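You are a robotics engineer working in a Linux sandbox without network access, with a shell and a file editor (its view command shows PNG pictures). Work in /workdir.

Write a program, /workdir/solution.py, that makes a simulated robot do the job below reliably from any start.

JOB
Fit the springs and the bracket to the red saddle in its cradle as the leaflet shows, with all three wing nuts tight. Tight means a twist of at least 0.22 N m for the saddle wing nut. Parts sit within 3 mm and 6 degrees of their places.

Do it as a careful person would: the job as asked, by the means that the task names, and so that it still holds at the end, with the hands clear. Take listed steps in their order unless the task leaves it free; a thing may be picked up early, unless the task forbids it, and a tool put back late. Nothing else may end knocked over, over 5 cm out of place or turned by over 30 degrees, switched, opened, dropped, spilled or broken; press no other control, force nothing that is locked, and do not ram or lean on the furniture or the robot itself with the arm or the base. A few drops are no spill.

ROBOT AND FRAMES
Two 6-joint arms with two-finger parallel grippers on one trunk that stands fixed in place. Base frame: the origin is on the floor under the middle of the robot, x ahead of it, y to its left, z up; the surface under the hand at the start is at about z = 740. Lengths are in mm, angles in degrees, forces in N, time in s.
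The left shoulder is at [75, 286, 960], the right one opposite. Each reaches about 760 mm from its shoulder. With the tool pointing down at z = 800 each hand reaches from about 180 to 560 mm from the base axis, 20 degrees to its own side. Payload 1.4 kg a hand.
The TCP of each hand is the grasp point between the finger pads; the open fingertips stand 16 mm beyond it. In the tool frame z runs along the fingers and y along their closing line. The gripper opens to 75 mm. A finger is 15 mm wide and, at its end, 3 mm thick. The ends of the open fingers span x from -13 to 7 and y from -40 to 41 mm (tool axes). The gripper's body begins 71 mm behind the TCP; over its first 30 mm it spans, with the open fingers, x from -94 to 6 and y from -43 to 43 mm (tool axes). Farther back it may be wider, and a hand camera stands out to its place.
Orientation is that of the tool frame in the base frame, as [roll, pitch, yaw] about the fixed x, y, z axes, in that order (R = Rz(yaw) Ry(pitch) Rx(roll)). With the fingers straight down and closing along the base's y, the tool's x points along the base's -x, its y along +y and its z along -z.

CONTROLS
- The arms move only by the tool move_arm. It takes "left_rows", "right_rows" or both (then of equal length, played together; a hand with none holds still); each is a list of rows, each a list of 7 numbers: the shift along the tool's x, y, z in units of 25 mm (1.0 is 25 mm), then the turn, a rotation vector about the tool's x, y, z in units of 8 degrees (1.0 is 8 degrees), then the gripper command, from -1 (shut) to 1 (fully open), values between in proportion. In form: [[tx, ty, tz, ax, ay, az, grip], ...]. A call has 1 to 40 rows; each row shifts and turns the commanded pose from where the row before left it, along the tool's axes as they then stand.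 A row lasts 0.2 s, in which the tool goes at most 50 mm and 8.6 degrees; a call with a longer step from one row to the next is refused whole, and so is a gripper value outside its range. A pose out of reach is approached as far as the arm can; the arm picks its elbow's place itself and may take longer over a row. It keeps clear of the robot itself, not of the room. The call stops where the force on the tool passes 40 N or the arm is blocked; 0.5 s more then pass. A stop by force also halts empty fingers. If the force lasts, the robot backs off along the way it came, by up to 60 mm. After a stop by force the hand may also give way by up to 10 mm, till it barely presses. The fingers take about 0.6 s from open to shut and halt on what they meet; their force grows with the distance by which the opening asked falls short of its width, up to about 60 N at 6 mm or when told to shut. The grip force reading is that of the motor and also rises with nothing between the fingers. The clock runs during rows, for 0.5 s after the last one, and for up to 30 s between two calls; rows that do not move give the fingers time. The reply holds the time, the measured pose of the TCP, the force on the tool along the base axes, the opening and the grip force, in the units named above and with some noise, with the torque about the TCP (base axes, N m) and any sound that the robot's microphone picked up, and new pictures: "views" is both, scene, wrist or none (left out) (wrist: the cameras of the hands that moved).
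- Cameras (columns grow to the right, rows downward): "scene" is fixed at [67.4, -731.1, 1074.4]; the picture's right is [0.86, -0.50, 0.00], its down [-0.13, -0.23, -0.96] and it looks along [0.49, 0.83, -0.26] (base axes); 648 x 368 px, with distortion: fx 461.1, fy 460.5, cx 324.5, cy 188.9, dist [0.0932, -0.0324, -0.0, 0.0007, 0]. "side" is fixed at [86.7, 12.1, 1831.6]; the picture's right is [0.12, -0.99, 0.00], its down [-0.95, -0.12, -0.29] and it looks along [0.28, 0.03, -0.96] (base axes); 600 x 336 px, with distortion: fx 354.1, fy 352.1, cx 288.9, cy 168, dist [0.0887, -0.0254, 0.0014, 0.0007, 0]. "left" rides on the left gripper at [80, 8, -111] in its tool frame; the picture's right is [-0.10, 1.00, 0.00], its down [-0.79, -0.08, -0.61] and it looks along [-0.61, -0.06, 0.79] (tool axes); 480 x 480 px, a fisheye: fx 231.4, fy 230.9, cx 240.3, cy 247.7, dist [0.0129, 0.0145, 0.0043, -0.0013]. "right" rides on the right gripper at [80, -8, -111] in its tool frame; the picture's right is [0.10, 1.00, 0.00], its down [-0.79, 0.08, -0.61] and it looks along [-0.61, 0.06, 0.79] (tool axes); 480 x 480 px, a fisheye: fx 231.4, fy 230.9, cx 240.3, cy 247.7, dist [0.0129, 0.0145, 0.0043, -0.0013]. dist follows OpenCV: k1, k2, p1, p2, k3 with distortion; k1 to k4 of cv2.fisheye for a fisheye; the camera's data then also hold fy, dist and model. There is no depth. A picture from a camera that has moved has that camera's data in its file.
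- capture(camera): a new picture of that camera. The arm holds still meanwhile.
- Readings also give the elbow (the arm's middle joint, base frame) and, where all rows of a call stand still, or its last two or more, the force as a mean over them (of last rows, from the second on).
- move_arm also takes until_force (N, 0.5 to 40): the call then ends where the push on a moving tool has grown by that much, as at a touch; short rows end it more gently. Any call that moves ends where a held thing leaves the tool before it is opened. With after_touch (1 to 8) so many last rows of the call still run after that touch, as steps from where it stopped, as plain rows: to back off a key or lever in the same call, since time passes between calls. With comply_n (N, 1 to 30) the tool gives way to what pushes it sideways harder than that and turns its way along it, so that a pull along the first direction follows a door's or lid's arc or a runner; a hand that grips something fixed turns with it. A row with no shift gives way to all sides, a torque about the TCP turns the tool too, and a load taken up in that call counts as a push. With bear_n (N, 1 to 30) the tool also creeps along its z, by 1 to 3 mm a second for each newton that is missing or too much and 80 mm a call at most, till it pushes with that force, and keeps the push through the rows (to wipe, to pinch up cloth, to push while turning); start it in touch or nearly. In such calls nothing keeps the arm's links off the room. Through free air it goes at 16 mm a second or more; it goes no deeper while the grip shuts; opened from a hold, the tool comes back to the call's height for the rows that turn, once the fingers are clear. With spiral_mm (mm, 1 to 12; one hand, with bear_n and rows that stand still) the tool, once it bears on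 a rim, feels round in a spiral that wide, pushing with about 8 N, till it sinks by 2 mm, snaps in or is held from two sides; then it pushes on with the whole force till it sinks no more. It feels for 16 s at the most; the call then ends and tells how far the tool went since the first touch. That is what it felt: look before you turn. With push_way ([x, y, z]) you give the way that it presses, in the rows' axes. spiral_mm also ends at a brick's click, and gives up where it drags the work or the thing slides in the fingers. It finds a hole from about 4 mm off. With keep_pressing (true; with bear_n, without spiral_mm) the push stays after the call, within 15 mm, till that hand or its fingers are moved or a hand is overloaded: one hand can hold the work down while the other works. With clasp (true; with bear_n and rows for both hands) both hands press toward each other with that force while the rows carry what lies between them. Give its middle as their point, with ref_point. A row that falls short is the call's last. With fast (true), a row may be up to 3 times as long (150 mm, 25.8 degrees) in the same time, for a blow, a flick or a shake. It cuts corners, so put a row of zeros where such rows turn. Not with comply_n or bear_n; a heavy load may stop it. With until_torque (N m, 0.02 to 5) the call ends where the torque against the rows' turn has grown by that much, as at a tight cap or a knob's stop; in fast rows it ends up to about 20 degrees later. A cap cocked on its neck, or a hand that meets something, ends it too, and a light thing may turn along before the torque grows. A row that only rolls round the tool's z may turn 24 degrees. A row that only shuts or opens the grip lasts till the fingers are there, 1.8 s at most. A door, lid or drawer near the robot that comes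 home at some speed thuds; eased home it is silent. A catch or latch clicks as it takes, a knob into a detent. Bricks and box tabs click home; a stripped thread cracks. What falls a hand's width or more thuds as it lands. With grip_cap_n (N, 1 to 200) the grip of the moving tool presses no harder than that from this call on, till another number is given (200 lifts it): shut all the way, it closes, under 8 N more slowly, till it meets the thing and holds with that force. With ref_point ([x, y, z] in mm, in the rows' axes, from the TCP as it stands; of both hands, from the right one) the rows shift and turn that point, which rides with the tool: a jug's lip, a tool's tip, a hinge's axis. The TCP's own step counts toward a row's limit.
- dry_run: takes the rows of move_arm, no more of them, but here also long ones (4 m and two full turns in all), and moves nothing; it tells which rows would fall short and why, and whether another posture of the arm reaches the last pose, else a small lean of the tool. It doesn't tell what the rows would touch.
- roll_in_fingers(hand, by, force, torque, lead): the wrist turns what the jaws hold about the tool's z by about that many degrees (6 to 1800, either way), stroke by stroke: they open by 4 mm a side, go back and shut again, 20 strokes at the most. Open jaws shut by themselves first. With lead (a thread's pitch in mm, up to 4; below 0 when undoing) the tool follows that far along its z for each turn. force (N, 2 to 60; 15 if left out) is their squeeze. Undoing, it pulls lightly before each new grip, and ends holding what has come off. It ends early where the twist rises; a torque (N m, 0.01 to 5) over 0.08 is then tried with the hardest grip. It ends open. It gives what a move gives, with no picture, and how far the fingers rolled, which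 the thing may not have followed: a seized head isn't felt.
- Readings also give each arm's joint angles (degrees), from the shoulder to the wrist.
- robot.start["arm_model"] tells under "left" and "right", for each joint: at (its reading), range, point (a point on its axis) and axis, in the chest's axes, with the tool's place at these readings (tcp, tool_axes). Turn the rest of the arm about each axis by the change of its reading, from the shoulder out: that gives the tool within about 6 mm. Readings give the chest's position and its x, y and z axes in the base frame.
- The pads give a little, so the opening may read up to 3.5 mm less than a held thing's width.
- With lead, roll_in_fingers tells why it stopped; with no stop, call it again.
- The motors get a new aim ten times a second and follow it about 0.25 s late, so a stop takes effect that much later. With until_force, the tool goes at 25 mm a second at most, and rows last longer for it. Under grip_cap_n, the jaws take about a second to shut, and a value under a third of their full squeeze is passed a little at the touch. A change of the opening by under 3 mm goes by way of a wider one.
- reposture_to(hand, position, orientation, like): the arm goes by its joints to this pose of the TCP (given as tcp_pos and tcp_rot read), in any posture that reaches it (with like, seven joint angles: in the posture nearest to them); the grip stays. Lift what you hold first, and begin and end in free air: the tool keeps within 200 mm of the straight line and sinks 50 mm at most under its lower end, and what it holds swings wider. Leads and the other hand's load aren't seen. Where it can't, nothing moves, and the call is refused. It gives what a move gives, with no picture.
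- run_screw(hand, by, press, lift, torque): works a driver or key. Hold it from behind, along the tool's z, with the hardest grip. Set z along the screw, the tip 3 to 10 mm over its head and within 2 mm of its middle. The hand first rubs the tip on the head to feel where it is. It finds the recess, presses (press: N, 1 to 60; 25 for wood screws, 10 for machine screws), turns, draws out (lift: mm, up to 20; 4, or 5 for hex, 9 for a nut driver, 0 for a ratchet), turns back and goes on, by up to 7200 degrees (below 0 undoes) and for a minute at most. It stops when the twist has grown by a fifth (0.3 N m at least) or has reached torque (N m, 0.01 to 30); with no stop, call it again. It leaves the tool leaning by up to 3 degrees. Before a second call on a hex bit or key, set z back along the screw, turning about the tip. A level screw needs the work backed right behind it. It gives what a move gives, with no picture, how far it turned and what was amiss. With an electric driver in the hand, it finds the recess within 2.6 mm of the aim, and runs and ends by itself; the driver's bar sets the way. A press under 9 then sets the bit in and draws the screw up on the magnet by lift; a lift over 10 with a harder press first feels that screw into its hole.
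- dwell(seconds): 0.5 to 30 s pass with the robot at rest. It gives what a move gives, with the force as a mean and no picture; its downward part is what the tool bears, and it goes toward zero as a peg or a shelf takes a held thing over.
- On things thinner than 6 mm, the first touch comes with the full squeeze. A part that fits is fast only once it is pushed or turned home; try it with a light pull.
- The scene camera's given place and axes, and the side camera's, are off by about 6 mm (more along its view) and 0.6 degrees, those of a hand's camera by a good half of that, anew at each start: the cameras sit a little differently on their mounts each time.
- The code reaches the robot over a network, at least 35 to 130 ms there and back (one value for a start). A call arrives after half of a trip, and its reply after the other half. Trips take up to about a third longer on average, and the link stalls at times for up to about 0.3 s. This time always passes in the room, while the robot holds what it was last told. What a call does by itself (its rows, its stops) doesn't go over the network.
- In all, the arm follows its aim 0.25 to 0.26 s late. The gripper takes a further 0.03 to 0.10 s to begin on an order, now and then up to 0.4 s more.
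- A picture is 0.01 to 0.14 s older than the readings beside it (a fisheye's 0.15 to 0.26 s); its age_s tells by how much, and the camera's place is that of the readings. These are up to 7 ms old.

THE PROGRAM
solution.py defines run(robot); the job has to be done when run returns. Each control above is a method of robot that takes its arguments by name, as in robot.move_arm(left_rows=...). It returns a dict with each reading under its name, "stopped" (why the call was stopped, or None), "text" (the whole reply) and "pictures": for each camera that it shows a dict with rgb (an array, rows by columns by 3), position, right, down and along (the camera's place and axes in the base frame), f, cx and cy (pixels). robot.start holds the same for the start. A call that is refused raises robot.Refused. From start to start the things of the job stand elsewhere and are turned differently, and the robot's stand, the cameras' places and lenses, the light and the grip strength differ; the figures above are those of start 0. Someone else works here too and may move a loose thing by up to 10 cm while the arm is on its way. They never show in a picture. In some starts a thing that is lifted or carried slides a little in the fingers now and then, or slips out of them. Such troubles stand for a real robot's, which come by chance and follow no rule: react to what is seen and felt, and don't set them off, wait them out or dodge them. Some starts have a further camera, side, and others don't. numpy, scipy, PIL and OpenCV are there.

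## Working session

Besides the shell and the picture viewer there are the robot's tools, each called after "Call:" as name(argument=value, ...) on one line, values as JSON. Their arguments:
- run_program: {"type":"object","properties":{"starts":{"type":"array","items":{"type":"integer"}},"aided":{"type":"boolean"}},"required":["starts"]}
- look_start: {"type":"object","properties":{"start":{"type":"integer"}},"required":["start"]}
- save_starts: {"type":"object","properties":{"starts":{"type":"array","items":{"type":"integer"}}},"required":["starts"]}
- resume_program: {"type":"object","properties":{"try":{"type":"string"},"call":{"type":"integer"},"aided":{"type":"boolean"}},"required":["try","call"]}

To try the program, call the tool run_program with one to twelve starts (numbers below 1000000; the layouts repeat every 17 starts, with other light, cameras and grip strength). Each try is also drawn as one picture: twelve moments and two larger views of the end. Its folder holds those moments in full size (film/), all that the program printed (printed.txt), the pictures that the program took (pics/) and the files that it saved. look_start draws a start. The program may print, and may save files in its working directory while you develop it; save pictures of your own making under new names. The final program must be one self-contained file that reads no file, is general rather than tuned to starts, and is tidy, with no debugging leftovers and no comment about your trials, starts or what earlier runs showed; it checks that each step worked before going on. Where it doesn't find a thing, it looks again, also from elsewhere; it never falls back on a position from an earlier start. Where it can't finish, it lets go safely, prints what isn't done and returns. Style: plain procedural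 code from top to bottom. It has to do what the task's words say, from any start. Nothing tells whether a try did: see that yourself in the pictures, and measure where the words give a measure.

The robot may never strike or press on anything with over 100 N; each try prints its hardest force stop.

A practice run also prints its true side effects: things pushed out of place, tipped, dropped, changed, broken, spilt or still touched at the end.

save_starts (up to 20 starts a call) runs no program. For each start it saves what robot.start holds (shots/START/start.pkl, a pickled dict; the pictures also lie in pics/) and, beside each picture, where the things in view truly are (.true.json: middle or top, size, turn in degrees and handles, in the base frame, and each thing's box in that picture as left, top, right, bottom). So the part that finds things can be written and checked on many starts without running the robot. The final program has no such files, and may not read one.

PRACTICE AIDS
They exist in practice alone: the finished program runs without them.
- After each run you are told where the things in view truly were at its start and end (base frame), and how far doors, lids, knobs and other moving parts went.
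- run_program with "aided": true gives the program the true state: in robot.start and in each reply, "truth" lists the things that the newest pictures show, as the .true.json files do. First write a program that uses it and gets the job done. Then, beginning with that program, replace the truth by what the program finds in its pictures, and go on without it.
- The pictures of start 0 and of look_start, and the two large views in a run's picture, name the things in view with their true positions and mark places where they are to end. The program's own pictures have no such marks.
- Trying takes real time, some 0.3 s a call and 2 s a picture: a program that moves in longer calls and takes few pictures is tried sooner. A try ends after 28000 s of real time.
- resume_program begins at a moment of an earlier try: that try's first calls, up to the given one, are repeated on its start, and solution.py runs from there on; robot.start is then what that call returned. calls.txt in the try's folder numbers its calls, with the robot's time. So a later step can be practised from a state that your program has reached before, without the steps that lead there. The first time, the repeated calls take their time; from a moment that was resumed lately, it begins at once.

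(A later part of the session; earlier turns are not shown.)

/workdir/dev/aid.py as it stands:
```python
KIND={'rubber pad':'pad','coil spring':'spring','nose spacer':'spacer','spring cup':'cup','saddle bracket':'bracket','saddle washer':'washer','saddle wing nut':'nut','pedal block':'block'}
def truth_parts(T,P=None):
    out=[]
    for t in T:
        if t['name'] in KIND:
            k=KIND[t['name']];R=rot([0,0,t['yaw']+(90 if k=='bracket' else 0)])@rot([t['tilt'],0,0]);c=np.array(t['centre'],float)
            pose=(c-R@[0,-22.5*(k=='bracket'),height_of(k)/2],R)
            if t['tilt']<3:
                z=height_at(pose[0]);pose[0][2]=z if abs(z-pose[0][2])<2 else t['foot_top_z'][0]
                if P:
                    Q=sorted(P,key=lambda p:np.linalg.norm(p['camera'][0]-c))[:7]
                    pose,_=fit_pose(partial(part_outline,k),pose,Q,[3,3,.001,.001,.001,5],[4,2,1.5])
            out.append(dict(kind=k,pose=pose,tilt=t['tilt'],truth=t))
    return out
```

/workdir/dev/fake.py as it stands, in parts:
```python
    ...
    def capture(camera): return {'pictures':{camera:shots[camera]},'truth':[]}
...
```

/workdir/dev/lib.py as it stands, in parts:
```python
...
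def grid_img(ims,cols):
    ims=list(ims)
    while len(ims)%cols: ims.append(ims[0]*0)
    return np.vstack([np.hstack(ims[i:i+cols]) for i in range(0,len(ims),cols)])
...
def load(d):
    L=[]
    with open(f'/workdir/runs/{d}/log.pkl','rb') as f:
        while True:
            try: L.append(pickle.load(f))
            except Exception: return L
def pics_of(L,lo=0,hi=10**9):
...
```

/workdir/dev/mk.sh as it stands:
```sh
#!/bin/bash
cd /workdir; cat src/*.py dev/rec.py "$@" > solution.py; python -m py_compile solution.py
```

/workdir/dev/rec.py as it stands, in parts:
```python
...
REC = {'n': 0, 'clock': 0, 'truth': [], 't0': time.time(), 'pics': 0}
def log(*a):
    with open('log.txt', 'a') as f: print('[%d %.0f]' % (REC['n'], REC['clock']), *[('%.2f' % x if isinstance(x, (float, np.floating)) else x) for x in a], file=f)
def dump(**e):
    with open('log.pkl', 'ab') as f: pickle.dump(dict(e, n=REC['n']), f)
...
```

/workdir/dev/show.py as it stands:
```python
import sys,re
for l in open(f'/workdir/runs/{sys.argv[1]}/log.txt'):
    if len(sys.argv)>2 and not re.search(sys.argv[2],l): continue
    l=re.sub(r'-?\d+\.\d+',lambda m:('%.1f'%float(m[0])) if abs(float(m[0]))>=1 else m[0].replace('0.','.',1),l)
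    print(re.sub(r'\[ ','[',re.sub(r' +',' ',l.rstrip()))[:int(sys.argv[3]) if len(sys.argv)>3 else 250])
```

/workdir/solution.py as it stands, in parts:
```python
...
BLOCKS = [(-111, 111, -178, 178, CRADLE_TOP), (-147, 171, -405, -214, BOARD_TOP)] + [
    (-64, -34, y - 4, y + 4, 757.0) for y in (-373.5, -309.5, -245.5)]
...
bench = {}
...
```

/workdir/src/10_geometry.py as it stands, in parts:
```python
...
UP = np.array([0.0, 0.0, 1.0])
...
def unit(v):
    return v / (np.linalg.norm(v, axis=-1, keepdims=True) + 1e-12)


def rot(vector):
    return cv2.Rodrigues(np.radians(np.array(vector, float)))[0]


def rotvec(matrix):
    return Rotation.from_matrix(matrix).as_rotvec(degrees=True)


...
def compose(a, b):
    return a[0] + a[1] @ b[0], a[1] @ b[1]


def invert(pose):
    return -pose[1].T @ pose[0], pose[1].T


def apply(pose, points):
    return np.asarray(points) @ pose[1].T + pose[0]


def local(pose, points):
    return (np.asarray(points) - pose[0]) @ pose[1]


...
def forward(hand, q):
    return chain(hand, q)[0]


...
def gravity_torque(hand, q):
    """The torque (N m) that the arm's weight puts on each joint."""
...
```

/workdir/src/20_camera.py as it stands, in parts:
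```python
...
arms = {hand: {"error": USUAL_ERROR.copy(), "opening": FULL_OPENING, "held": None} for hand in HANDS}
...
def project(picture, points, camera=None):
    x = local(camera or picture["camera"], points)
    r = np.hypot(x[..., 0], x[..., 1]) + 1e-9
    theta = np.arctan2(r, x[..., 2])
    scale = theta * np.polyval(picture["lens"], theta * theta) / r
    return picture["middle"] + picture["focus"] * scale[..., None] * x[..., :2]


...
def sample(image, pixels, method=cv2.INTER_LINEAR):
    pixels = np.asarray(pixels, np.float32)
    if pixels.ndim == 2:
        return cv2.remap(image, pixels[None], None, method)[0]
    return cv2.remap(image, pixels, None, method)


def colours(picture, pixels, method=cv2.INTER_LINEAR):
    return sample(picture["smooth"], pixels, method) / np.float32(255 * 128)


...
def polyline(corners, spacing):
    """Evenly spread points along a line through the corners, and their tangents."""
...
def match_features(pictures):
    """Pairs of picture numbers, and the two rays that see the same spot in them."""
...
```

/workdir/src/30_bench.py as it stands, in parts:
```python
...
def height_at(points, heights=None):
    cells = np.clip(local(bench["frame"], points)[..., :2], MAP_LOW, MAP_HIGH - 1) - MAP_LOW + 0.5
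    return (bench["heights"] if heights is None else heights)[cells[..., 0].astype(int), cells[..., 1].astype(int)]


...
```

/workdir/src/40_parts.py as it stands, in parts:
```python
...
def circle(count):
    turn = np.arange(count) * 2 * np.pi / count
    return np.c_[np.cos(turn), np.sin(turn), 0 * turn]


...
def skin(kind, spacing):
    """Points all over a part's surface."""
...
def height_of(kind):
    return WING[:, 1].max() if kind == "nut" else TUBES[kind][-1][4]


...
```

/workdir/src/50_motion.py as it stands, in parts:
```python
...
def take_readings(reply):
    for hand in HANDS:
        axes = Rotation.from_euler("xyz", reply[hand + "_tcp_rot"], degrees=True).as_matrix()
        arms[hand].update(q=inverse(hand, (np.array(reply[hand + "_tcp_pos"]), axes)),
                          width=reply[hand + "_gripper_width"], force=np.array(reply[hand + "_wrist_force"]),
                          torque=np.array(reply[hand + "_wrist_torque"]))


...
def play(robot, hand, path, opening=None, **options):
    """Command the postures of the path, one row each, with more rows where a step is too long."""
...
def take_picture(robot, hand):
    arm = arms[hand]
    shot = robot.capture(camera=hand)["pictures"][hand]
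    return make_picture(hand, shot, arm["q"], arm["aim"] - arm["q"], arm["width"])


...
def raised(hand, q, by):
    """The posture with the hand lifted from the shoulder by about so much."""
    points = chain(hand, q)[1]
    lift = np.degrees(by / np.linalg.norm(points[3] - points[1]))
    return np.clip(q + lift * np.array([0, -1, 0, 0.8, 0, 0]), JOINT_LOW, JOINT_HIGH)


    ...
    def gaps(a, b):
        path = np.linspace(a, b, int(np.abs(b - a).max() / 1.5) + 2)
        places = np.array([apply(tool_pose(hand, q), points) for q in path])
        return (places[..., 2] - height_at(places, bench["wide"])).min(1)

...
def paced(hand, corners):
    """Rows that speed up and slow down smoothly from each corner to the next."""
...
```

View /workdir/tmp/a.png

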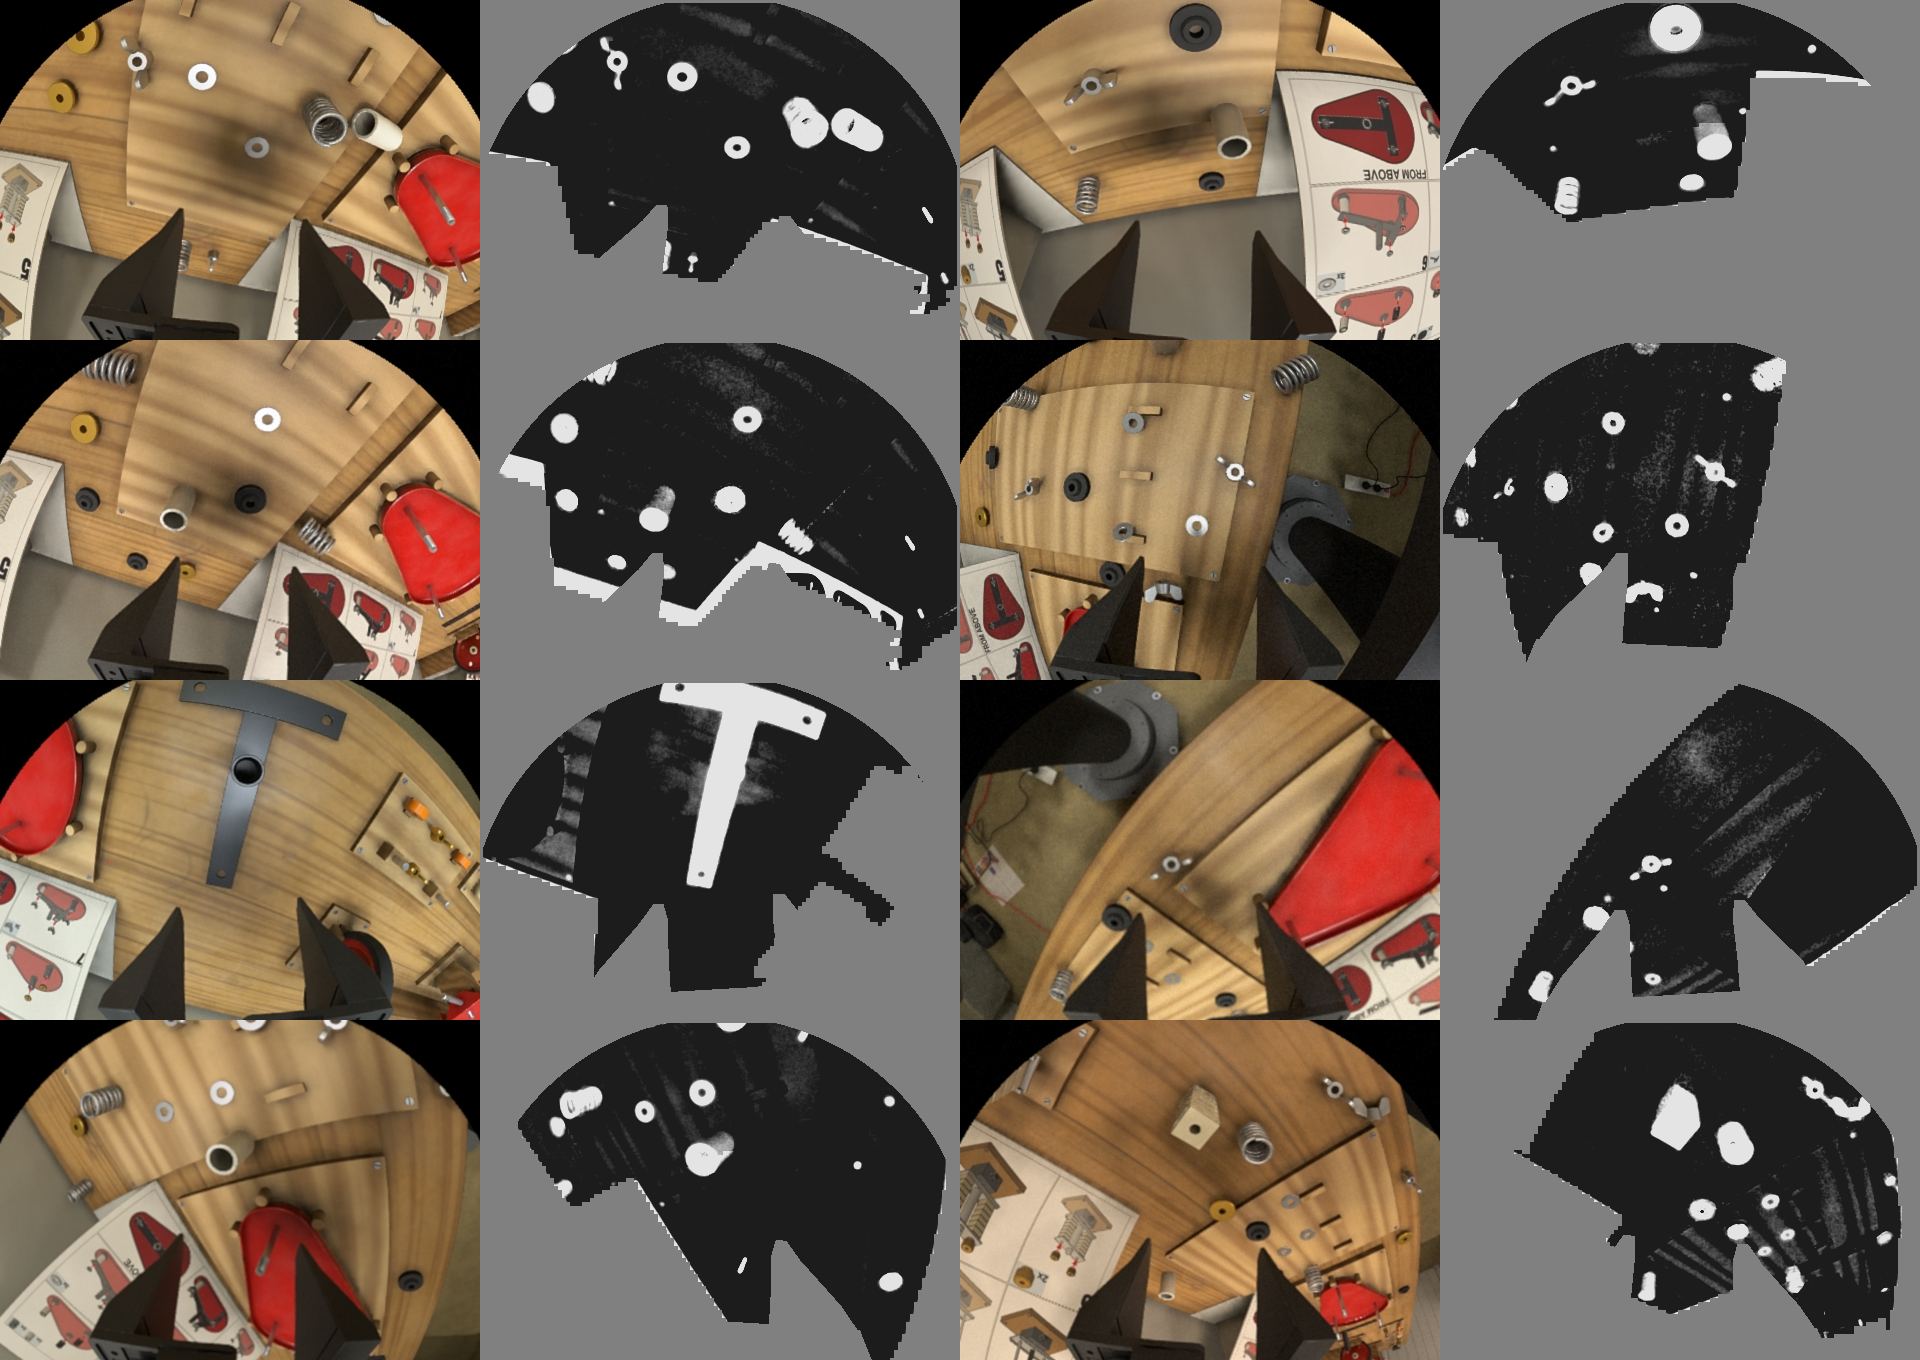

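```bash
cd /workdir; cat > tmp/t.py <<'E'
import sys;sys.path.insert(0,'dev')
from lib import *
for d in ('007_start42','007_start45','007_start35','006_start17','006_start18'):
    L=load(d);P=pics_of(L,0,59);E=[e for e in L if e['kind']=='pic'][:len(P)]
    pairs,rays=match_features(P)
    eyes=np.array([p['camera'][0] for p in P])[pairs];seen=(np.array([p['camera'][1] for p in P])[pairs]@rays[...,None])[...,0]
    nrm=np.cross(unit(eyes[:,:1]-eyes[:,1:]),seen);gaps=(nrm[:,0]*seen[:,1]).sum(1)/np.sqrt((nrm**2).sum((1,2)))*231
    m0={}
    for i,(p,e) in enumerate(zip(P,E)):
        sh=e['shot'];cam=(np.array(sh['position']),np.array([sh['right'],sh['down'],sh['along']]).T)
        m=compose(invert(forward(p['hand'],p['q'])),cam);m0.setdefault(p['hand'],m)
        k=(pairs==i).any(1);g=np.median(np.abs(gaps[k])) if k.any() else -1;dm=m[0]-m0[p['hand']][0]
        if g>.6 or k.sum()<40 or np.abs(dm).max()>.8 or i in(10,11): print(d,i,p['hand'],k.sum(),'gap %.2f'%g,'moved',dm,rotvec(m[1]@m0[p['hand']][1].T),'q',p['q'].round(),'lag',e['lag'])
print({k:v for k,v in sh.items() if k!='rgb'})
E
python tmp/t.py
```

```text
007_start42 1 left 949 gap 0.29 moved [-0.05 -0.96  0.2 ] [-0.06  0.09 -0.02] q [-55.  27.  80.  62. -19.  60.] lag [-0.35  0.39 -0.23  0.04 -0.52  0.37]
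007_start42 2 left 1132 gap 0.29 moved [-1.08 -0.34 -0.2 ] [ 0.11  0.08 -0.01] q [-15.  25.  78.  55.  20. -60.] lag [ 0.13 -0.5  -0.44  0.33  0.21 -0.21]
007_start42 5 right 1346 gap 0.28 moved [-1.04  0.69  0.2 ] [0.09 0.07 0.06] q [ 55.  27.  80.  62.  20. -60.] lag [ 0.19  0.27 -0.15  0.06  0.36 -0.49]
007_start42 6 right 1139 gap 0.27 moved [-0.65 -0.97  0.08] [-0.07 -0.09 -0.06] q [ 15.  26.  78.  55. -20.  60.] lag [-0.22 -0.69 -0.32 -0.08 -0.42  0.24]
007_start42 10 right 251 gap 0.32 moved [0.15 0.09 0.07] [ 0.02 -0.05  0.05] q [ 9. 64. 32. 58. -1. -1.] lag [ 0.29 -0.11  1.18 -0.49  0.69  0.4 ]
007_start42 11 right 272 gap 0.29 moved [-0.35 -0.72 -0.19] [-0.06 -0.04 -0.  ] q [20. 69. 25. 55.  9. 30.] lag [ 0.21  0.16  0.19 -0.25  0.64  0.47]
007_start42 18 left 155 gap 0.29 moved [-0.95  0.34 -0.01] [ 0.18  0.04 -0.02] q [29. 51. 55. 66.  0.  0.] lag [-0.12  0.82 -0.5   0.25  0.08  0.25]
007_start42 19 left 182 gap 0.31 moved [-1.47 -0.59  0.1 ] [ 0.19  0.07 -0.07] q [ 41.  36.  85.  46.  19. -45.] lag [ 0.18  0.4   0.06 -0.39  0.27 -0.23]
007_start42 22 left 382 gap 0.37 moved [-1.26  0.34  0.05] [ 0.15 -0.01  0.02] q [ -0.  25. 109.  46.  10. -25.] lag [ 0.07  0.78 -0.15 -0.03  0.06 -0.27]
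007_start42 23 left 544 gap 0.36 moved [-0.96  0.25  0.28] [ 0.12  0.04 -0.04] q [ -6.  57.  54.  70.  19. -41.] lag [-0.28  1.36 -0.58  0.44  0.34 -0.24]
007_start45 1 left 1194 gap 0.30 moved [-0.12  0.82 -0.33] [ 0.05 -0.   -0.01] q [-55.  26.  81.  62. -19.  60.] lag [-0.29  0.7  -0.69  0.17 -0.56  0.02]
007_start45 2 left 1190 gap 0.28 moved [1.36 0.07 0.17] [ 0.01 -0.05  0.07] q [-15.  26.  78.  55.  20. -60.] lag [ 0.33 -0.9   0.07 -0.34  0.43  0.1 ]
007_start45 10 right 338 gap 0.53 moved [-0.07  0.54  0.49] [ 0.03  0.03 -0.08] q [10. 56. 48. 46.  1. -3.] lag [ 0.3   0.37  0.11 -0.05  0.36  0.38]
007_start45 11 right 272 gap 6.82 moved [1.83 0.04 0.97] [ 0.24  0.43 -0.14] q [20. 72. 23. 49. 11. 28.] lag [ 0.12 -0.11  1.94 -0.37  0.33 -0.05]
007_start45 12 right 775 gap 9.79 moved [ 0.05  0.58 -0.04] [-0.01  0.08  0.  ] q [24. 58. 46. 60.  2. -2.] lag [ 0.25  0.5   1.6  -0.35 -0.28 -0.29]
007_start45 13 right 816 gap 0.48 moved [-0.15  0.95 -0.03] [ 0.06  0.11 -0.05] q [  5.  52.  63.  66. -18.  48.] lag [-0.33  1.23 -0.37  0.35 -0.23  0.03]
007_start45 18 left 261 gap 0.25 moved [ 1.25 -0.3  -0.13] [ 0.01 -0.    0.02] q [28. 54. 50. 71. -1. -4.] lag [-0.25  0.64 -0.32 -0.05 -0.36 -0.28]
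007_start45 19 left 267 gap 0.19 moved [ 1.65  0.29 -0.25] [0.   0.04 0.02] q [ 40.  37.  83.  49.  17. -51.] lag [ 0.12  0.55  0.2  -0.65  0.24 -0.18]
007_start45 20 left 234 gap 0.63 moved [ 0.08  0.26 -0.53] [0.06 0.06 0.01] q [-21.  47.  73.  64. -16.  39.] lag [ 0.06 -0.12  0.69 -0.44 -0.39  0.23]
007_start45 22 left 315 gap 0.43 moved [ 1.09 -0.31 -0.27] [-0.01 -0.04  0.02] q [ -1.  26. 106.  49.   8. -30.] lag [ 0.11  0.96 -0.57  0.13  0.39 -0.09]
007_start45 23 left 554 gap 0.29 moved [ 1.33 -0.19 -0.04] [-0.01 -0.01  0.06] q [ -6.  61.  47.  76.  17. -46.] lag [-0.25  1.38 -0.57  0.37  0.49 -0.07]
007_start45 27 left 682 gap 0.47 moved [ 0.9  -0.59  0.17] [ 0.02 -0.    0.07] q [-34.  63.  39.  53.  10. -26.] lag [ 0.15  1.3  -0.6   0.33  0.48  0.09]
007_start35 1 left 965 gap 0.31 moved [-0.25  1.02 -0.39] [0.08 0.02 0.05] q [-55.  26.  81.  62. -19.  60.] lag [-0.27  0.77 -0.7   0.31 -0.52  0.1 ]
007_start35 2 left 999 gap 0.29 moved [1.04 0.2  0.13] [-0.03 -0.03 -0.03] q [-15.  26.  78.  55.  20. -60.] lag [ 0.14 -0.66 -0.12 -0.36  0.2  -0.46]
007_start35 10 right 306 gap 0.17 moved [-0.25  0.5   0.3 ] [0.06 0.08 0.09] q [ 4. 66. 29. 54. -1. -3.] lag [ 0.31  0.57 -0.4   0.01  0.38  0.35]
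007_start35 11 right 201 gap 0.24 moved [ 0.19  0.43 -0.05] [-0.02  0.11  0.07] q [14. 62. 46. 30.  7. 26.] lag [ 0.22  0.63  0.41 -0.67  0.4   0.06]
007_start35 19 left 300 gap 0.20 moved [1.04 0.45 0.09] [ 0.01 -0.02 -0.01] q [ 32.  42.  74.  51.  19. -43.] lag [ 0.1   0.94  0.05 -0.54  0.4  -0.43]
006_start17 2 left 1037 gap 0.31 moved [-0.99 -0.17 -0.05] [-0.03  0.08 -0.05] q [-15.  26.  78.  55.  19. -60.] lag [ 0.15 -0.77  0.26 -0.28  0.52 -0.35]
006_start17 5 right 1025 gap 0.41 moved [-0.86 -0.01  0.36] [-0.03 -0.03  0.03] q [ 55.  26.  80.  62.  20. -60.] lag [ 0.11  0.55 -0.27 -0.06  0.33 -0.23]
006_start17 6 right 949 gap 0.38 moved [ 0.07 -1.02  0.47] [ 0.07 -0.09  0.06] q [ 15.  26.  78.  55. -19.  60.] lag [-0.09 -0.75 -0.13 -0.38 -0.56  0.46]
006_start17 10 right 95 gap 0.73 moved [ 0.23 -0.34 -0.16] [-0.03  0.02  0.01] q [ 9. 66. 42. 38. -0. -3.] lag [ 0.13  0.16  1.82 -1.63  0.2   0.2 ]
006_start17 11 right 90 gap 10.90 moved [-0.4  -0.69  0.82] [-0.2  -0.25  0.04] q [19. 77. 22. 50.  8. 26.] lag [-0.01 -1.46  0.4  -0.99  0.13  0.36]
006_start17 12 right 249 gap 9.23 moved [ 0.05 -0.46  0.05] [-0.04 -0.03  0.05] q [22. 67. 41. 61.  0. -3.] lag [ 0.15 -0.84 -0.11 -0.28 -0.48 -0.29]
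006_start17 13 right 540 gap 0.61 moved [-0.04 -1.06  0.69] [-0.02 -0.08  0.06] q [  4.  66.  40.  83. -19.  48.] lag [-0.25 -0.51  0.98 -0.66 -0.47  0.28]
006_start17 16 right 566 gap 8.22 moved [-0.27  0.05  0.47] [-0.03  0.05  0.1 ] q [ 43.  71.  30.  68.  11. -27.] lag [ 0.05 -0.26  0.87 -0.72  0.3  -0.03]
006_start17 17 right 345 gap 1.17 moved [ 0.21 -0.36  0.29] [-0.07 -0.03  0.02] q [42. 70. 28. 59. -7.  9.] lag [-0.14 -0.83  1.57 -0.95 -0.28  0.48]
006_start17 18 left 137 gap 0.39 moved [-1.48  0.15  0.22] [ 0.04  0.13 -0.07] q [28. 59. 44. 74.  1. -3.] lag [-0.07  1.37 -1.48  0.16  0.48 -0.25]
006_start17 19 left 137 gap 0.33 moved [-1.61 -1.2   0.05] [-0.07  0.1  -0.08] q [ 40.  45.  79.  48.  20. -50.] lag [ 0.25 -0.88  0.4  -0.29  0.58 -0.33]
006_start17 20 left 183 gap 0.66 moved [0.23 0.1  0.24] [-0.04  0.02 -0.03] q [-19.  50.  70.  65. -12.  42.] lag [-0.29  0.77  0.29 -0.1  -0.64  0.1 ]
006_start17 22 left 331 gap 0.52 moved [-1.13 -0.    0.09] [-0.05  0.07  0.01] q [ -0.  32. 102.  50.  11. -28.] lag [ 0.1   0.76  0.24 -0.27  0.32 -0.37]
006_start17 23 left 227 gap 2.12 moved [-1.11 -0.07  0.12] [-0.04  0.08 -0.02] q [ -0.  54.  64.  79.  13. -53.] lag [ -2.45   0.15  -1.47 -11.83   9.88  -4.78]
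006_start17 24 left 243 gap 0.69 moved [-0.09  0.14  0.05] [-0.   -0.01 -0.05] q [-39.  48.  74.  60.   1.  -2.] lag [-0.25 -0.2   0.27 -0.41  0.53  0.14]
006_start17 25 left 429 gap 0.63 moved [-0.06 -0.22  0.58] [ 0.01  0.   -0.06] q [-42.  43.  81.  40. -11.  31.] lag [-0.27 -0.06  0.29 -0.4  -0.43  0.32]
006_start18 1 left 563 gap 0.33 moved [-0.08 -0.88 -0.07] [-0.03 -0.01 -0.06] q [-55.  26.  80.  62. -19.  60.] lag [-0.37  0.76 -0.48  0.04 -0.59  0.03]
006_start18 6 right 829 gap 0.32 moved [-0.58 -0.84 -0.33] [0.04 0.04 0.01] q [ 15.  26.  78.  55. -20.  60.] lag [-0.21 -0.88  0.19 -0.19 -0.4   0.45]
006_start18 10 right 134 gap 0.48 moved [-0.1  -0.4  -0.45] [-0.03  0.01  0.01] q [ 4. 75. 21. 48. -1. -3.] lag [ 0.22 -0.79  2.97 -2.27  0.51  0.38]
006_start18 11 right 96 gap 0.47 moved [-0.24 -0.66 -0.54] [-0.01  0.08  0.01] q [14. 75. 28. 37.  7. 26.] lag [ 0.11 -1.23  1.51 -0.6   0.5   0.39]
006_start18 13 right 350 gap 0.34 moved [-0.82 -0.42 -0.53] [0.05 0.03 0.07] q [ -4.  63.  47.  72. -21.  50.] lag [-0.28 -0.49  0.17 -0.01 -0.52  0.38]
006_start18 18 left 85 gap 0.30 moved [-0.64  0.9   0.25] [-0.02  0.02  0.03] q [20. 62. 37. 72.  0.  4.] lag [-0.2   0.23  0.59 -0.32  0.37  0.19]
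006_start18 19 left 79 gap 0.30 moved [-1.07  0.3  -0.11] [-0.08 -0.03 -0.06] q [ 32.  45.  74.  46.  19. -43.] lag [ 0.07  0.63  1.33 -1.07  0.47 -0.53]
006_start18 23 left 226 gap 0.71 moved [-1.41  1.28 -0.26] [ 0.04  0.12 -0.18] q [ -8.  68.  39.  86.  11. -45.] lag [0. 0. 0. 0. 0. 0.]
{'position': array([407.1, -29.2, 910.5]), 'right': array([0.84, 0.53, 0.13]), 'down': array([ 0.11, -0.4 ,  0.91]), 'along': array([ 0.53, -0.75, -0.4 ]), 'f': 231.4, 'cx': 240.3, 'cy': 247.7, 'fy': 230.9, 'dist': array([ 0.01,  0.01,  0.  , -0.  ]), 'model': 'fisheye', 'age_s': 0.243}
```

```bash
cd /workdir; sed -n 20,32p runs/007_start45/calls.txt | cut -c1-260; cat > tmp/t.py <<'E'
import sys;sys.path.insert(0,'dev')
from lib import *
from scipy.optimize import least_squares
for d,bad in (('007_start45',(10,11,12,13)),('006_start17',(10,11,12,16,17))):
    L=load(d);P=pics_of(L,0,59)
    pairs,rays=match_features(P)
    pairs=np.vstack([pairs,pairs[:,::-1]]);rays=np.vstack([rays,rays[:,::-1]])
    for i in bad:
        k=(pairs[:,0]==i)&~np.isin(pairs[:,1],(11,12,16));p=P[i]
        e=np.array([P[j]['camera'][0] for j in pairs[k,1]]);s=np.array([P[j]['camera'][1]@r for j,r in zip(pairs[k,1],rays[k,1])])
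        X=e+s*(749-e[:,2:])/s[:,2:];z=height_at(X)[:,None];X=e+s*(z-e[:,2:])/s[:,2:];ok=(z[:,0]<755)&(z[:,0]>0);X=X[ok];r=rays[k,0][ok]
        f=lambda x:((unit(local((p['camera'][0]+x[:3],rot(x[3:])@p['camera'][1]),X))-r)*231).ravel()
        x=np.zeros(6)
        for sc in (10,3,1,.5): x=least_squares(f,x,loss='cauchy',f_scale=sc).x
        R=rot(p['q'][0]*UP)
        print(d,i,len(X),'res %.2f'%np.median(np.abs(f(x))),'shift',x[:3]@R,'rot',x[3:]@R,'q',p['q'].round(),'grav',gravity_torque('right',p['q']))
    print(arms['right']['error'])
E
python tmp/t.py
```

```text
20 49.8 s capture
21 53.5 s move_arm
22 53.6 s capture
23 56.9 s move_arm
24 56.9 s capture
25 60.0 s move_arm
26 60.0 s capture
27 63.3 s move_arm
28 63.4 s capture
29 68.5 s move_arm
30 68.6 s capture
31 76.1 s move_arm
32 76.2 s capture
007_start45 10 209 res 0.79 shift [-4.7   5.09 -5.45] rot [-0.74 -1.4  -0.27] q [10. 56. 48. 46.  1. -3.] grav [ 0.   12.07  5.52  0.68 -0.01  0.  ]
007_start45 11 149 res 0.70 shift [-13.59   1.21  -7.03] rot [-0.48  0.32 -0.21] q [20. 72. 23. 49. 11. 28.] grav [ 0.   13.12  5.59  0.81 -0.06 -0.01]
007_start45 12 529 res 0.58 shift [5.86 1.17 7.15] rot [-0.42 -3.63 -0.18] q [24. 58. 46. 60.  2. -2.] grav [ 0.   11.9   5.2   0.36 -0.01  0.  ]
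007_start45 13 498 res 0.79 shift [ 0.56 -0.91 -1.05] rot [ 0.19 -0.02  0.23] q [  5.  52.  63.  66. -18.  48.] grav [ 0.   10.98  4.71 -0.04  0.17 -0.01]
[-0.24 -0.66  0.52  2.91 -1.    4.43  0.    0.07  0.05  0.41  1.03  0.    0.14  0.02  0.    0.    0.06  0.06  3.06  1.7  -2.12 -0.26 -0.   -0.62 14.53 -5.84  3.74]
006_start17 10 65 res 0.96 shift [-1.87  3.02 -0.88] rot [-0.3  -0.3  -0.51] q [ 9. 66. 42. 38. -0. -3.] grav [ 0.   12.83  5.58  0.75  0.    0.  ]
006_start17 11 47 res 0.75 shift [15.44  2.17 29.75] rot [ 0.22 -4.64 -0.52] q [19. 77. 22. 50.  8. 26.] grav [ 0.   13.24  5.53  0.71 -0.05 -0.  ]
006_start17 12 205 res 0.76 shift [-12.44  -0.48  -8.8 ] rot [-0.01  2.33  0.12] q [22. 67. 41. 61.  0. -3.] grav [ 0.   12.36  5.09  0.26 -0.    0.  ]
006_start17 16 390 res 1.16 shift [5.94 1.75 7.55] rot [-0.07 -3.27 -0.25] q [ 43.  71.  30.  68.  11. -27.] grav [ 0.   12.56  5.09  0.25 -0.11  0.01]
006_start17 17 200 res 1.28 shift [-3.72 -0.23 -3.03] rot [-0.39 -0.39  0.03] q [42. 70. 28. 59. -7.  9.] grav [ 0.   12.77  5.33  0.51  0.06 -0.01]
[  0.46  -0.68   0.12  -3.     0.71   3.61   0.     0.06   0.05   0.45   0.86   0.     0.15   0.01   0.     0.     0.07   0.06   4.48   5.97  -2.07  -0.16   0.14  -0.28 -11.36  -4.79   3.87]
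```

```bash
cd /workdir; python - <<'E'
import sys;sys.path.insert(0,'dev')
from lib import *
L=load('007_start45');print([(e['n'],e['shot']['age_s']) for e in L if e['kind']=='pic'][9:14])
E
head -3 runs/007_start45/calls.txt
cat > dev/e4.py <<'E'
def main(robot):
    take_readings(robot.start);log(robot.start['text'])
    for k in range(4):
        r=robot.capture(camera='right');dump(kind='shot',shot=r['pictures']['right'])
        r=robot.dwell(seconds=0.5+k);log(r['right_joint angles'],r['right_tcp_pos'],r['right_tcp_rot'],r['right_wrist_force'])
E
dev/mk.sh dev/e4.py
```

```text
[(22, 0.2), (24, 0.206), (26, 0.192), (28, 0.187), (30, 0.183)]
1 3.2 s move_arm
2 6.2 s move_arm
3 6.2 s capture
```

Call:
resume_program(try="007_start45", call=27, aided=true)

```text
start 45: the program ran to its end; ended at 74 s after 8 calls; force stops 0; side effects: none; picture: runs/009_start45/film.png
truly, at the start (base frame, mm): rubber pad middle [555.0, -81.0, 755.0], turned 175.0 degrees; saddle washer middle [477.0, -107.0, 750.0], turned -123.0 degrees; rubber pad middle [722.0, -176.0, 746.0], turned 129.0 degrees; saddle washer middle [379.0, -126.0, 750.0], turned -110.0 degrees; rubber pad middle [636.0, -255.0, 746.0], turned 92.0 degrees; saddle washer middle [361.0, -175.0, 750.0], turned -75.0 degrees; coil spring middle [555.0, 3.0, 762.0], turned 64.0 degrees; spring cup middle [705.0, -104.0, 745.0], turned 32.0 degrees; coil spring middle [482.0, -244.0, 754.0], turned 1.0 degrees; spring cup middle [546.0, -263.0, 745.0], turned -62.0 degrees; nose spacer middle [584.0, -144.0, 771.0], turned 170.0 degrees; saddle bracket middle [484.0, 554.0, 777.0], turned 1.0 degrees; saddle wing nut middle [460.0, -292.0, 751.0], turned -173.0 degrees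; saddle wing nut middle [311.0, -96.0, 751.0], turned -85.0 degrees; saddle wing nut middle [421.0, -252.0, 751.0], turned -1.0 degrees; pedal block middle [445.0, -335.0, 776.0], turned -80.0 degrees
truly, at the end (base frame, mm): rubber pad middle [555.0, -81.0, 755.0], turned 175.0 degrees; saddle washer middle [477.0, -107.0, 750.0], turned -123.0 degrees; rubber pad middle [722.0, -176.0, 746.0], turned 129.0 degrees; saddle washer middle [379.0, -126.0, 750.0], turned -110.0 degrees; rubber pad middle [636.0, -255.0, 746.0], turned 92.0 degrees; saddle washer middle [361.0, -175.0, 750.0], turned -75.0 degrees; coil spring middle [555.0, 3.0, 762.0], turned 64.0 degrees; spring cup middle [705.0, -104.0, 745.0], turned 32.0 degrees; coil spring middle [482.0, -244.0, 754.0], turned 1.0 degrees; spring cup middle [546.0, -263.0, 745.0], turned -62.0 degrees; nose spacer middle [584.0, -144.0, 771.0], turned 170.0 degrees; saddle bracket middle [484.0, 554.0, 777.0], turned 1.0 degrees; saddle wing nut middle [460.0, -292.0, 751.0], turned -173.0 degrees; saddle wing nut middle [311.0, -96.0, 751.0], turned -85.0 degrees; saddle wing nut middle [421.0, -252.0, 751.0], turned -1.0 degrees; pedal block middle [445.0, -335.0, 776.0], turned -80.0 degrees
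```

```bash
cd /workdir; grep -v left runs/009_start45/log.txt | cut -c1-200; rm -f tmp/a.png; cat > tmp/t.py <<'E'
import sys;sys.path.insert(0,'dev')
from lib import *
L=load('007_start45');P=pics_of(L,0,59);p=P[12];print(p['q'],p['n'])
S=[e['shot'] for e in load('009_start45') if e['kind']=='shot']
g=lambda x:np.float32(cv2.cvtColor(x,cv2.COLOR_RGB2GRAY))[20:200,100:380]
for s in S: print(cv2.phaseCorrelate(g(p['rgb']),g(s['rgb'])))
ims=[]
for p in P[10:14]:
    im=cv2.resize(p['rgb'][...,::-1],None,fx=1.5,fy=1.5)
    for x0,x1,y0,y1,z in BLOCKS:
        pts=polyline([(x0,y0,z),(x1,y0,z),(x1,y1,z),(x0,y1,z),(x0,y0,z)],5)[0]
        for u in project(p,apply(bench['frame'],pts)): cv2.circle(im,tuple(np.int32(u*1.5).tolist()),1,(255,0,0),-1)
    ims.append(im[:500])
cv2.imwrite('tmp/a.png',grid_img(ims,2))
E
python tmp/t.py
```

```text
[0 0] clock: 63.3
right_tcp_pos: [536.5, -91.3, 856.8]
right_tcp_rot: [-177.9, 16.1, -153.8]
right_wrist_force: [-0.3, -0.2, 1.0]
right_mean force: [-0.33, -0.09, 0.68]
right_wrist_torque: [0.01, 0.01, -0.01]
right_gripper_width: 75.0
right_grip_force: 0.1
right_joint angles: [24.3, 57.7, 0.0, 46.4, 59.7, 91.6, -1.8]
right_elbow: [281.9, -199.9, 1101.1]
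right joints allow a turn about the tool's z of: [120.0, -120.0]
chest position: [0.2, -0.1, 959.9]
chest axes: [[1.0, 0.0, 0.0], [0.0, 1.0, 0.0], [0.0, 0.0, 1.0]]
[2 64] [24.3, 57.7, 0.0, 46.8, 59.8, 91.6, -1.8] [534.7, -92.0, 854.6] [-177.9, 15.7, -153.8] [1.0, -0.5, 0.5]
[4 67] [24.3, 57.7, 0.0, 46.8, 59.8, 91.6, -1.8] [534.6, -92.0, 854.3] [-177.9, 15.6, -153.8] [0.7, -0.2, 0.6]
[6 70] [24.3, 58.1, 0.0, 46.9, 59.7, 91.5, -1.8] [533.5, -92.3, 850.3] [-178.0, 15.2, -153.8] [-0.4, -0.6, 0.8]
[8 74] [24.3, 58.2, 0.0, 46.9, 59.7, 91.5, -1.8] [533.4, -92.2, 850.1] [-178.0, 15.1, -153.8] [-0.7, -0.7, -0.1]
[8 74] END real 58 s, pics 0
[24.31 57.77 46.29 59.78  1.57 -1.82] 28
((0.003387722914879987, -0.015920156648391526), 1.0313440260327893)
((-3.0311996908585, 27.323618940483286), 0.4805020953402107)
((-3.461046815876955, 27.974772948815833), 0.4595319603696282)
((-1.739119304652121, 30.836133143226625), 0.33280054845927676)
```

View /workdir/tmp/a.png

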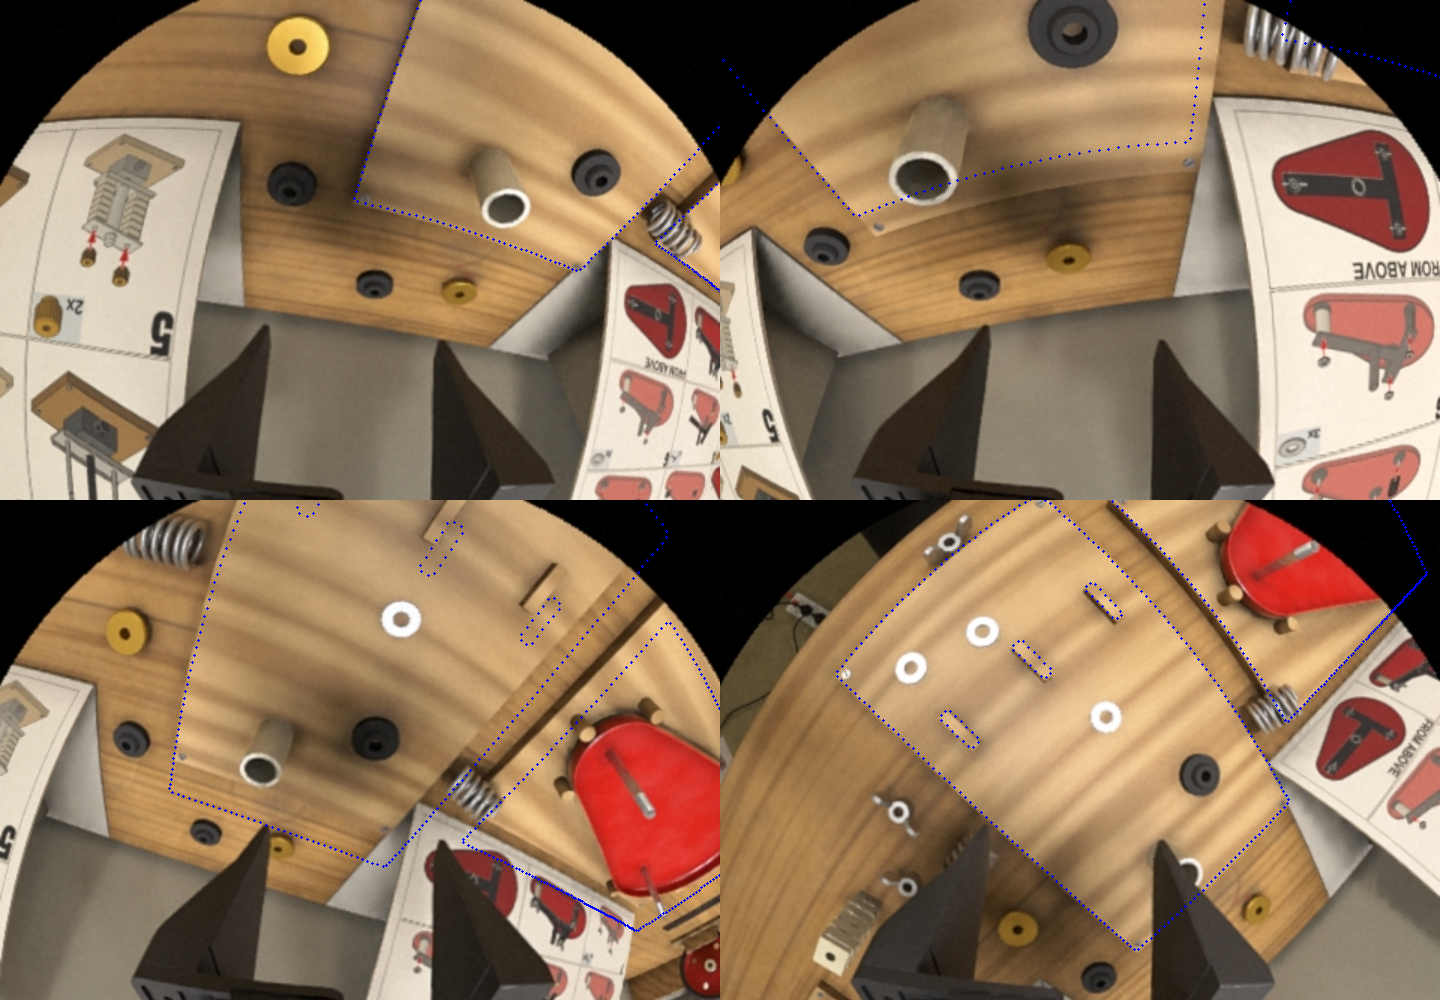

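```bash
cd /workdir; python - <<'E'
s=open('src/50_motion.py').read()
s=s.replace('''arm["q"], arm["aim"] - arm["q"], arm["width"])''','''arm["q"], np.tanh((arm["aim"] - arm["q"]) / 0.1), arm["width"])''')
open('src/50_motion.py','w').write(s)
E
cat > dev/e4.py <<'E'
def main(robot):
    take_readings(robot.start);h='right';a=arms[h]
    p,R=forward(h,a['q']);a['aim']=a['q']
    take_readings(robot.reposture_to(hand=h,position=[float(v) for v in p],orientation=[float(v) for v in Rotation.from_matrix(R).as_euler('xyz',degrees=True)]))
    A,B,C=np.array([[10.,50,48,52,1,-3],[20,66,25,55,11,28],[24,52,48,65,2,-2]])
    g=lambda x:np.float32(cv2.cvtColor(x['rgb'],cv2.COLOR_RGB2GRAY))[20:200,100:380]
    def go(tag,path):
        t=REC['clock'];play(robot,h,path);t=REC['clock']-t;q=a['q'].copy();p1=take_picture(robot,h);take_readings(robot.dwell(seconds=1));p2=take_picture(robot,h)
        log(tag,'rows',len(path),'extra',t-.2*len(path),'px',np.array(cv2.phaseCorrelate(g(p1),g(p2))[0]),'lag',a['aim']-q,'then',a['q']-q)
    for lift in (0,50):
        for n in (0,2,4):
            for tag,G in (('B',B),('C',C)):
                go('%s lift%d still%d'%(tag,lift,n),paced(h,[a['aim'],raised(h,a['aim'],lift),raised(h,G,lift),G])[:-2]+[G]*n)
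E
dev/mk.sh dev/e4.py
```

```text
(no output)
```

Call:
resume_program(try="007_start45", call=27, aided=true)

```text
start 45: the program ran to its end; ended at 121 s after 49 calls; force stops 0; side effects: none; picture: runs/010_start45/film.png
truly, at the start (base frame, mm): rubber pad middle [555.0, -81.0, 755.0], turned 175.0 degrees; saddle washer middle [477.0, -107.0, 750.0], turned -123.0 degrees; rubber pad middle [722.0, -176.0, 746.0], turned 129.0 degrees; saddle washer middle [379.0, -126.0, 750.0], turned -110.0 degrees; rubber pad middle [636.0, -255.0, 746.0], turned 92.0 degrees; saddle washer middle [361.0, -175.0, 750.0], turned -75.0 degrees; coil spring middle [555.0, 3.0, 762.0], turned 64.0 degrees; spring cup middle [705.0, -104.0, 745.0], turned 32.0 degrees; coil spring middle [482.0, -244.0, 754.0], turned 1.0 degrees; spring cup middle [546.0, -263.0, 745.0], turned -62.0 degrees; nose spacer middle [584.0, -144.0, 771.0], turned 170.0 degrees; saddle bracket middle [484.0, 554.0, 777.0], turned 1.0 degrees; saddle wing nut middle [460.0, -292.0, 751.0], turned -173.0 degrees; saddle wing nut middle [311.0, -96.0, 751.0], turned -85.0 degrees; saddle wing nut middle [421.0, -252.0, 751.0], turned -1.0 degrees; pedal block middle [445.0, -335.0, 776.0], turned -80.0 degrees
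truly, at the end (base frame, mm): rubber pad middle [555.0, -81.0, 755.0], turned 175.0 degrees; saddle washer middle [477.0, -107.0, 750.0], turned -123.0 degrees; rubber pad middle [722.0, -176.0, 746.0], turned 129.0 degrees; saddle washer middle [379.0, -126.0, 750.0], turned -110.0 degrees; rubber pad middle [636.0, -255.0, 746.0], turned 92.0 degrees; saddle washer middle [361.0, -175.0, 750.0], turned -75.0 degrees; coil spring middle [555.0, 3.0, 762.0], turned 64.0 degrees; spring cup middle [705.0, -104.0, 745.0], turned 32.0 degrees; coil spring middle [482.0, -244.0, 754.0], turned 1.0 degrees; spring cup middle [546.0, -263.0, 745.0], turned -62.0 degrees; nose spacer middle [584.0, -144.0, 771.0], turned 170.0 degrees; saddle bracket middle [484.0, 554.0, 777.0], turned 1.0 degrees; saddle wing nut middle [460.0, -292.0, 751.0], turned -173.0 degrees; saddle wing nut middle [311.0, -96.0, 751.0], turned -85.0 degrees; saddle wing nut middle [421.0, -252.0, 751.0], turned -1.0 degrees; pedal block middle [445.0, -335.0, 776.0], turned -80.0 degrees
```

```bash
cd /workdir; python dev/show.py 010_start45
```

```text
[5 68] B lift0 still0 rows 7 extra .70 px [-4.7 -10.6 ] lag [-.26 -1.1 1.9 -.46 .3 .25] then [.02 .16 1.4 .19 .1 .05]
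[9 72] C lift0 still0 rows 7 extra .70 px [-3.6 37.0] lag [.22 -.52 .82 -.62 -.44 -.24] then [.02 .09 .24 .07 .02 .02]
[13 76] B lift0 still2 rows 9 extra .60 px [-.17 -26.2] lag [-.25 .67 .47 -.26 .42 .34] then [-.03 0. -.42 -.11 -.07 -.03]
[17 80] C lift0 still2 rows 9 extra .70 px [-1.2 13.2] lag [.15 -1.1 1.4 -.34 -.3 -.5 ] then [.02 -.14 .72 -.19 -.01 -.08]
[21 84] B lift0 still4 rows 11 extra .70 px [-1.5 -19.8] lag [-.17 .33 .6 -.25 .53 .42] then [-.03 .12 -.74 .12 -.02 .06]
[25 89] C lift0 still4 rows 11 extra .70 px [-.73 4.8] lag [.11 .1 .12 .35 -.34 -.35] then [.02 .15 -.02 .18 .01 .02]
[29 94] B lift50 still0 rows 13 extra .70 px [-.22 -.87] lag [-.21 2.3 -3.2 1.8 .3 .28] then [-.02 -.1 .24 -.14 -.01 -.02]
[33 99] C lift50 still0 rows 13 extra .70 px [-.14 .02] lag [.27 .69 -.38 .06 -.31 -.2 ] then [0. 0. -.03 .03 0. 0. ]
[37 104] B lift50 still2 rows 15 extra .60 px [-3.5 -7.7] lag [-.04 .24 .51 -.46 .47 .4 ] then [.04 -.11 -.19 -.16 .05 .05]
[41 109] C lift50 still2 rows 15 extra .70 px [-.14 .28] lag [.17 1.1 -.83 .65 -.21 -.3 ] then [0. -.04 .14 -.1 0. 0. ]
[45 115] B lift50 still4 rows 17 extra .70 px [.07 -.18] lag [-.19 2.5 -4.1 2.2 .34 .15] then [-0. .09 -.21 .13 .06 .08]
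[49 121] C lift50 still4 rows 17 extra .70 px [-.05 .15] lag [.37 .62 -.15 .31 -.07 -.1 ] then [0. -0. .03 -.03 0. 0. ]
[49 121] END real 60 s, pics 24
```

```bash
cd /workdir
cat > tmp/t.py <<'E'
import sys;sys.path.insert(0,'dev')
from lib import *
exec(open('dev/aid.py').read())
LAY=pickle.load(open('tmp/layouts.pkl','rb'));F={}
for s in (35,36,37,38,40,42,43,45,48,49,50):
    L=load(f'007_start{s}');P=pics_of(L,0,59)
    for part in truth_parts(LAY[s%17],P):
        if part['tilt']>3: continue
        k=part['kind'];pts=apply(part['pose'],(skin(k,3)-UP*height_of(k)/2)*(.8 if k!='bracket' else 1)+UP*height_of(k)/2)
        for p in sorted(P,key=lambda p:np.linalg.norm(p['camera'][0]-part['pose'][0]))[:6]:
            px=project(p,pts)
            if sample(p['open'],px,0).mean()<.9: continue
            l=np.log(colours(p,px)+.04);w=np.median(np.log(colours(p,project(p,part['pose'][0]+45*circle(40)))+.04),0)
            F.setdefault(k,[]).append(np.median(np.c_[l[:,1]-w[1],(l@[1,0,-1])/(w@[1,0,-1]),(l-w)@[-.7,1,-.3]],0))
for k,v in F.items(): print(k,len(v),np.percentile(v,[3,15,50,85,97],axis=0).T.round(2).tolist())
E
python tmp/t.py
```

```text
washer 99 [[-0.15, 0.01, 0.28, 0.55, 0.77], [-0.01, 0.03, 0.11, 0.27, 0.41], [0.0, 0.02, 0.03, 0.05, 0.07]]
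pad 117 [[-1.19, -0.92, -0.82, -0.7, -0.05], [0.06, 0.09, 0.16, 0.26, 0.91], [-0.0, 0.02, 0.03, 0.05, 0.06]]
spring 72 [[-0.42, -0.33, -0.26, -0.11, -0.0], [0.19, 0.23, 0.32, 0.4, 0.45], [-0.0, 0.01, 0.03, 0.04, 0.06]]
cup 71 [[-0.26, -0.17, 0.02, 0.44, 0.67], [0.28, 1.15, 1.51, 1.7, 1.85], [-0.01, 0.1, 0.12, 0.15, 0.17]]
bracket 23 [[-0.81, -0.76, -0.61, -0.48, 0.05], [-0.12, 0.15, 0.32, 0.41, 1.0], [-0.02, -0.0, 0.02, 0.03, 0.07]]
nut 84 [[-0.46, -0.32, -0.16, 0.08, 0.36], [0.11, 0.26, 0.42, 0.6, 0.84], [-0.03, -0.0, 0.02, 0.03, 0.05]]
block 25 [[-0.1, -0.02, 0.03, 0.2, 0.34], [0.47, 0.54, 0.63, 0.72, 0.79], [-0.0, 0.01, 0.05, 0.07, 0.07]]
spacer 41 [[-0.37, -0.23, -0.12, 0.03, 0.12], [0.41, 0.49, 0.65, 0.77, 0.96], [-0.01, 0.01, 0.02, 0.04, 0.05]]
```

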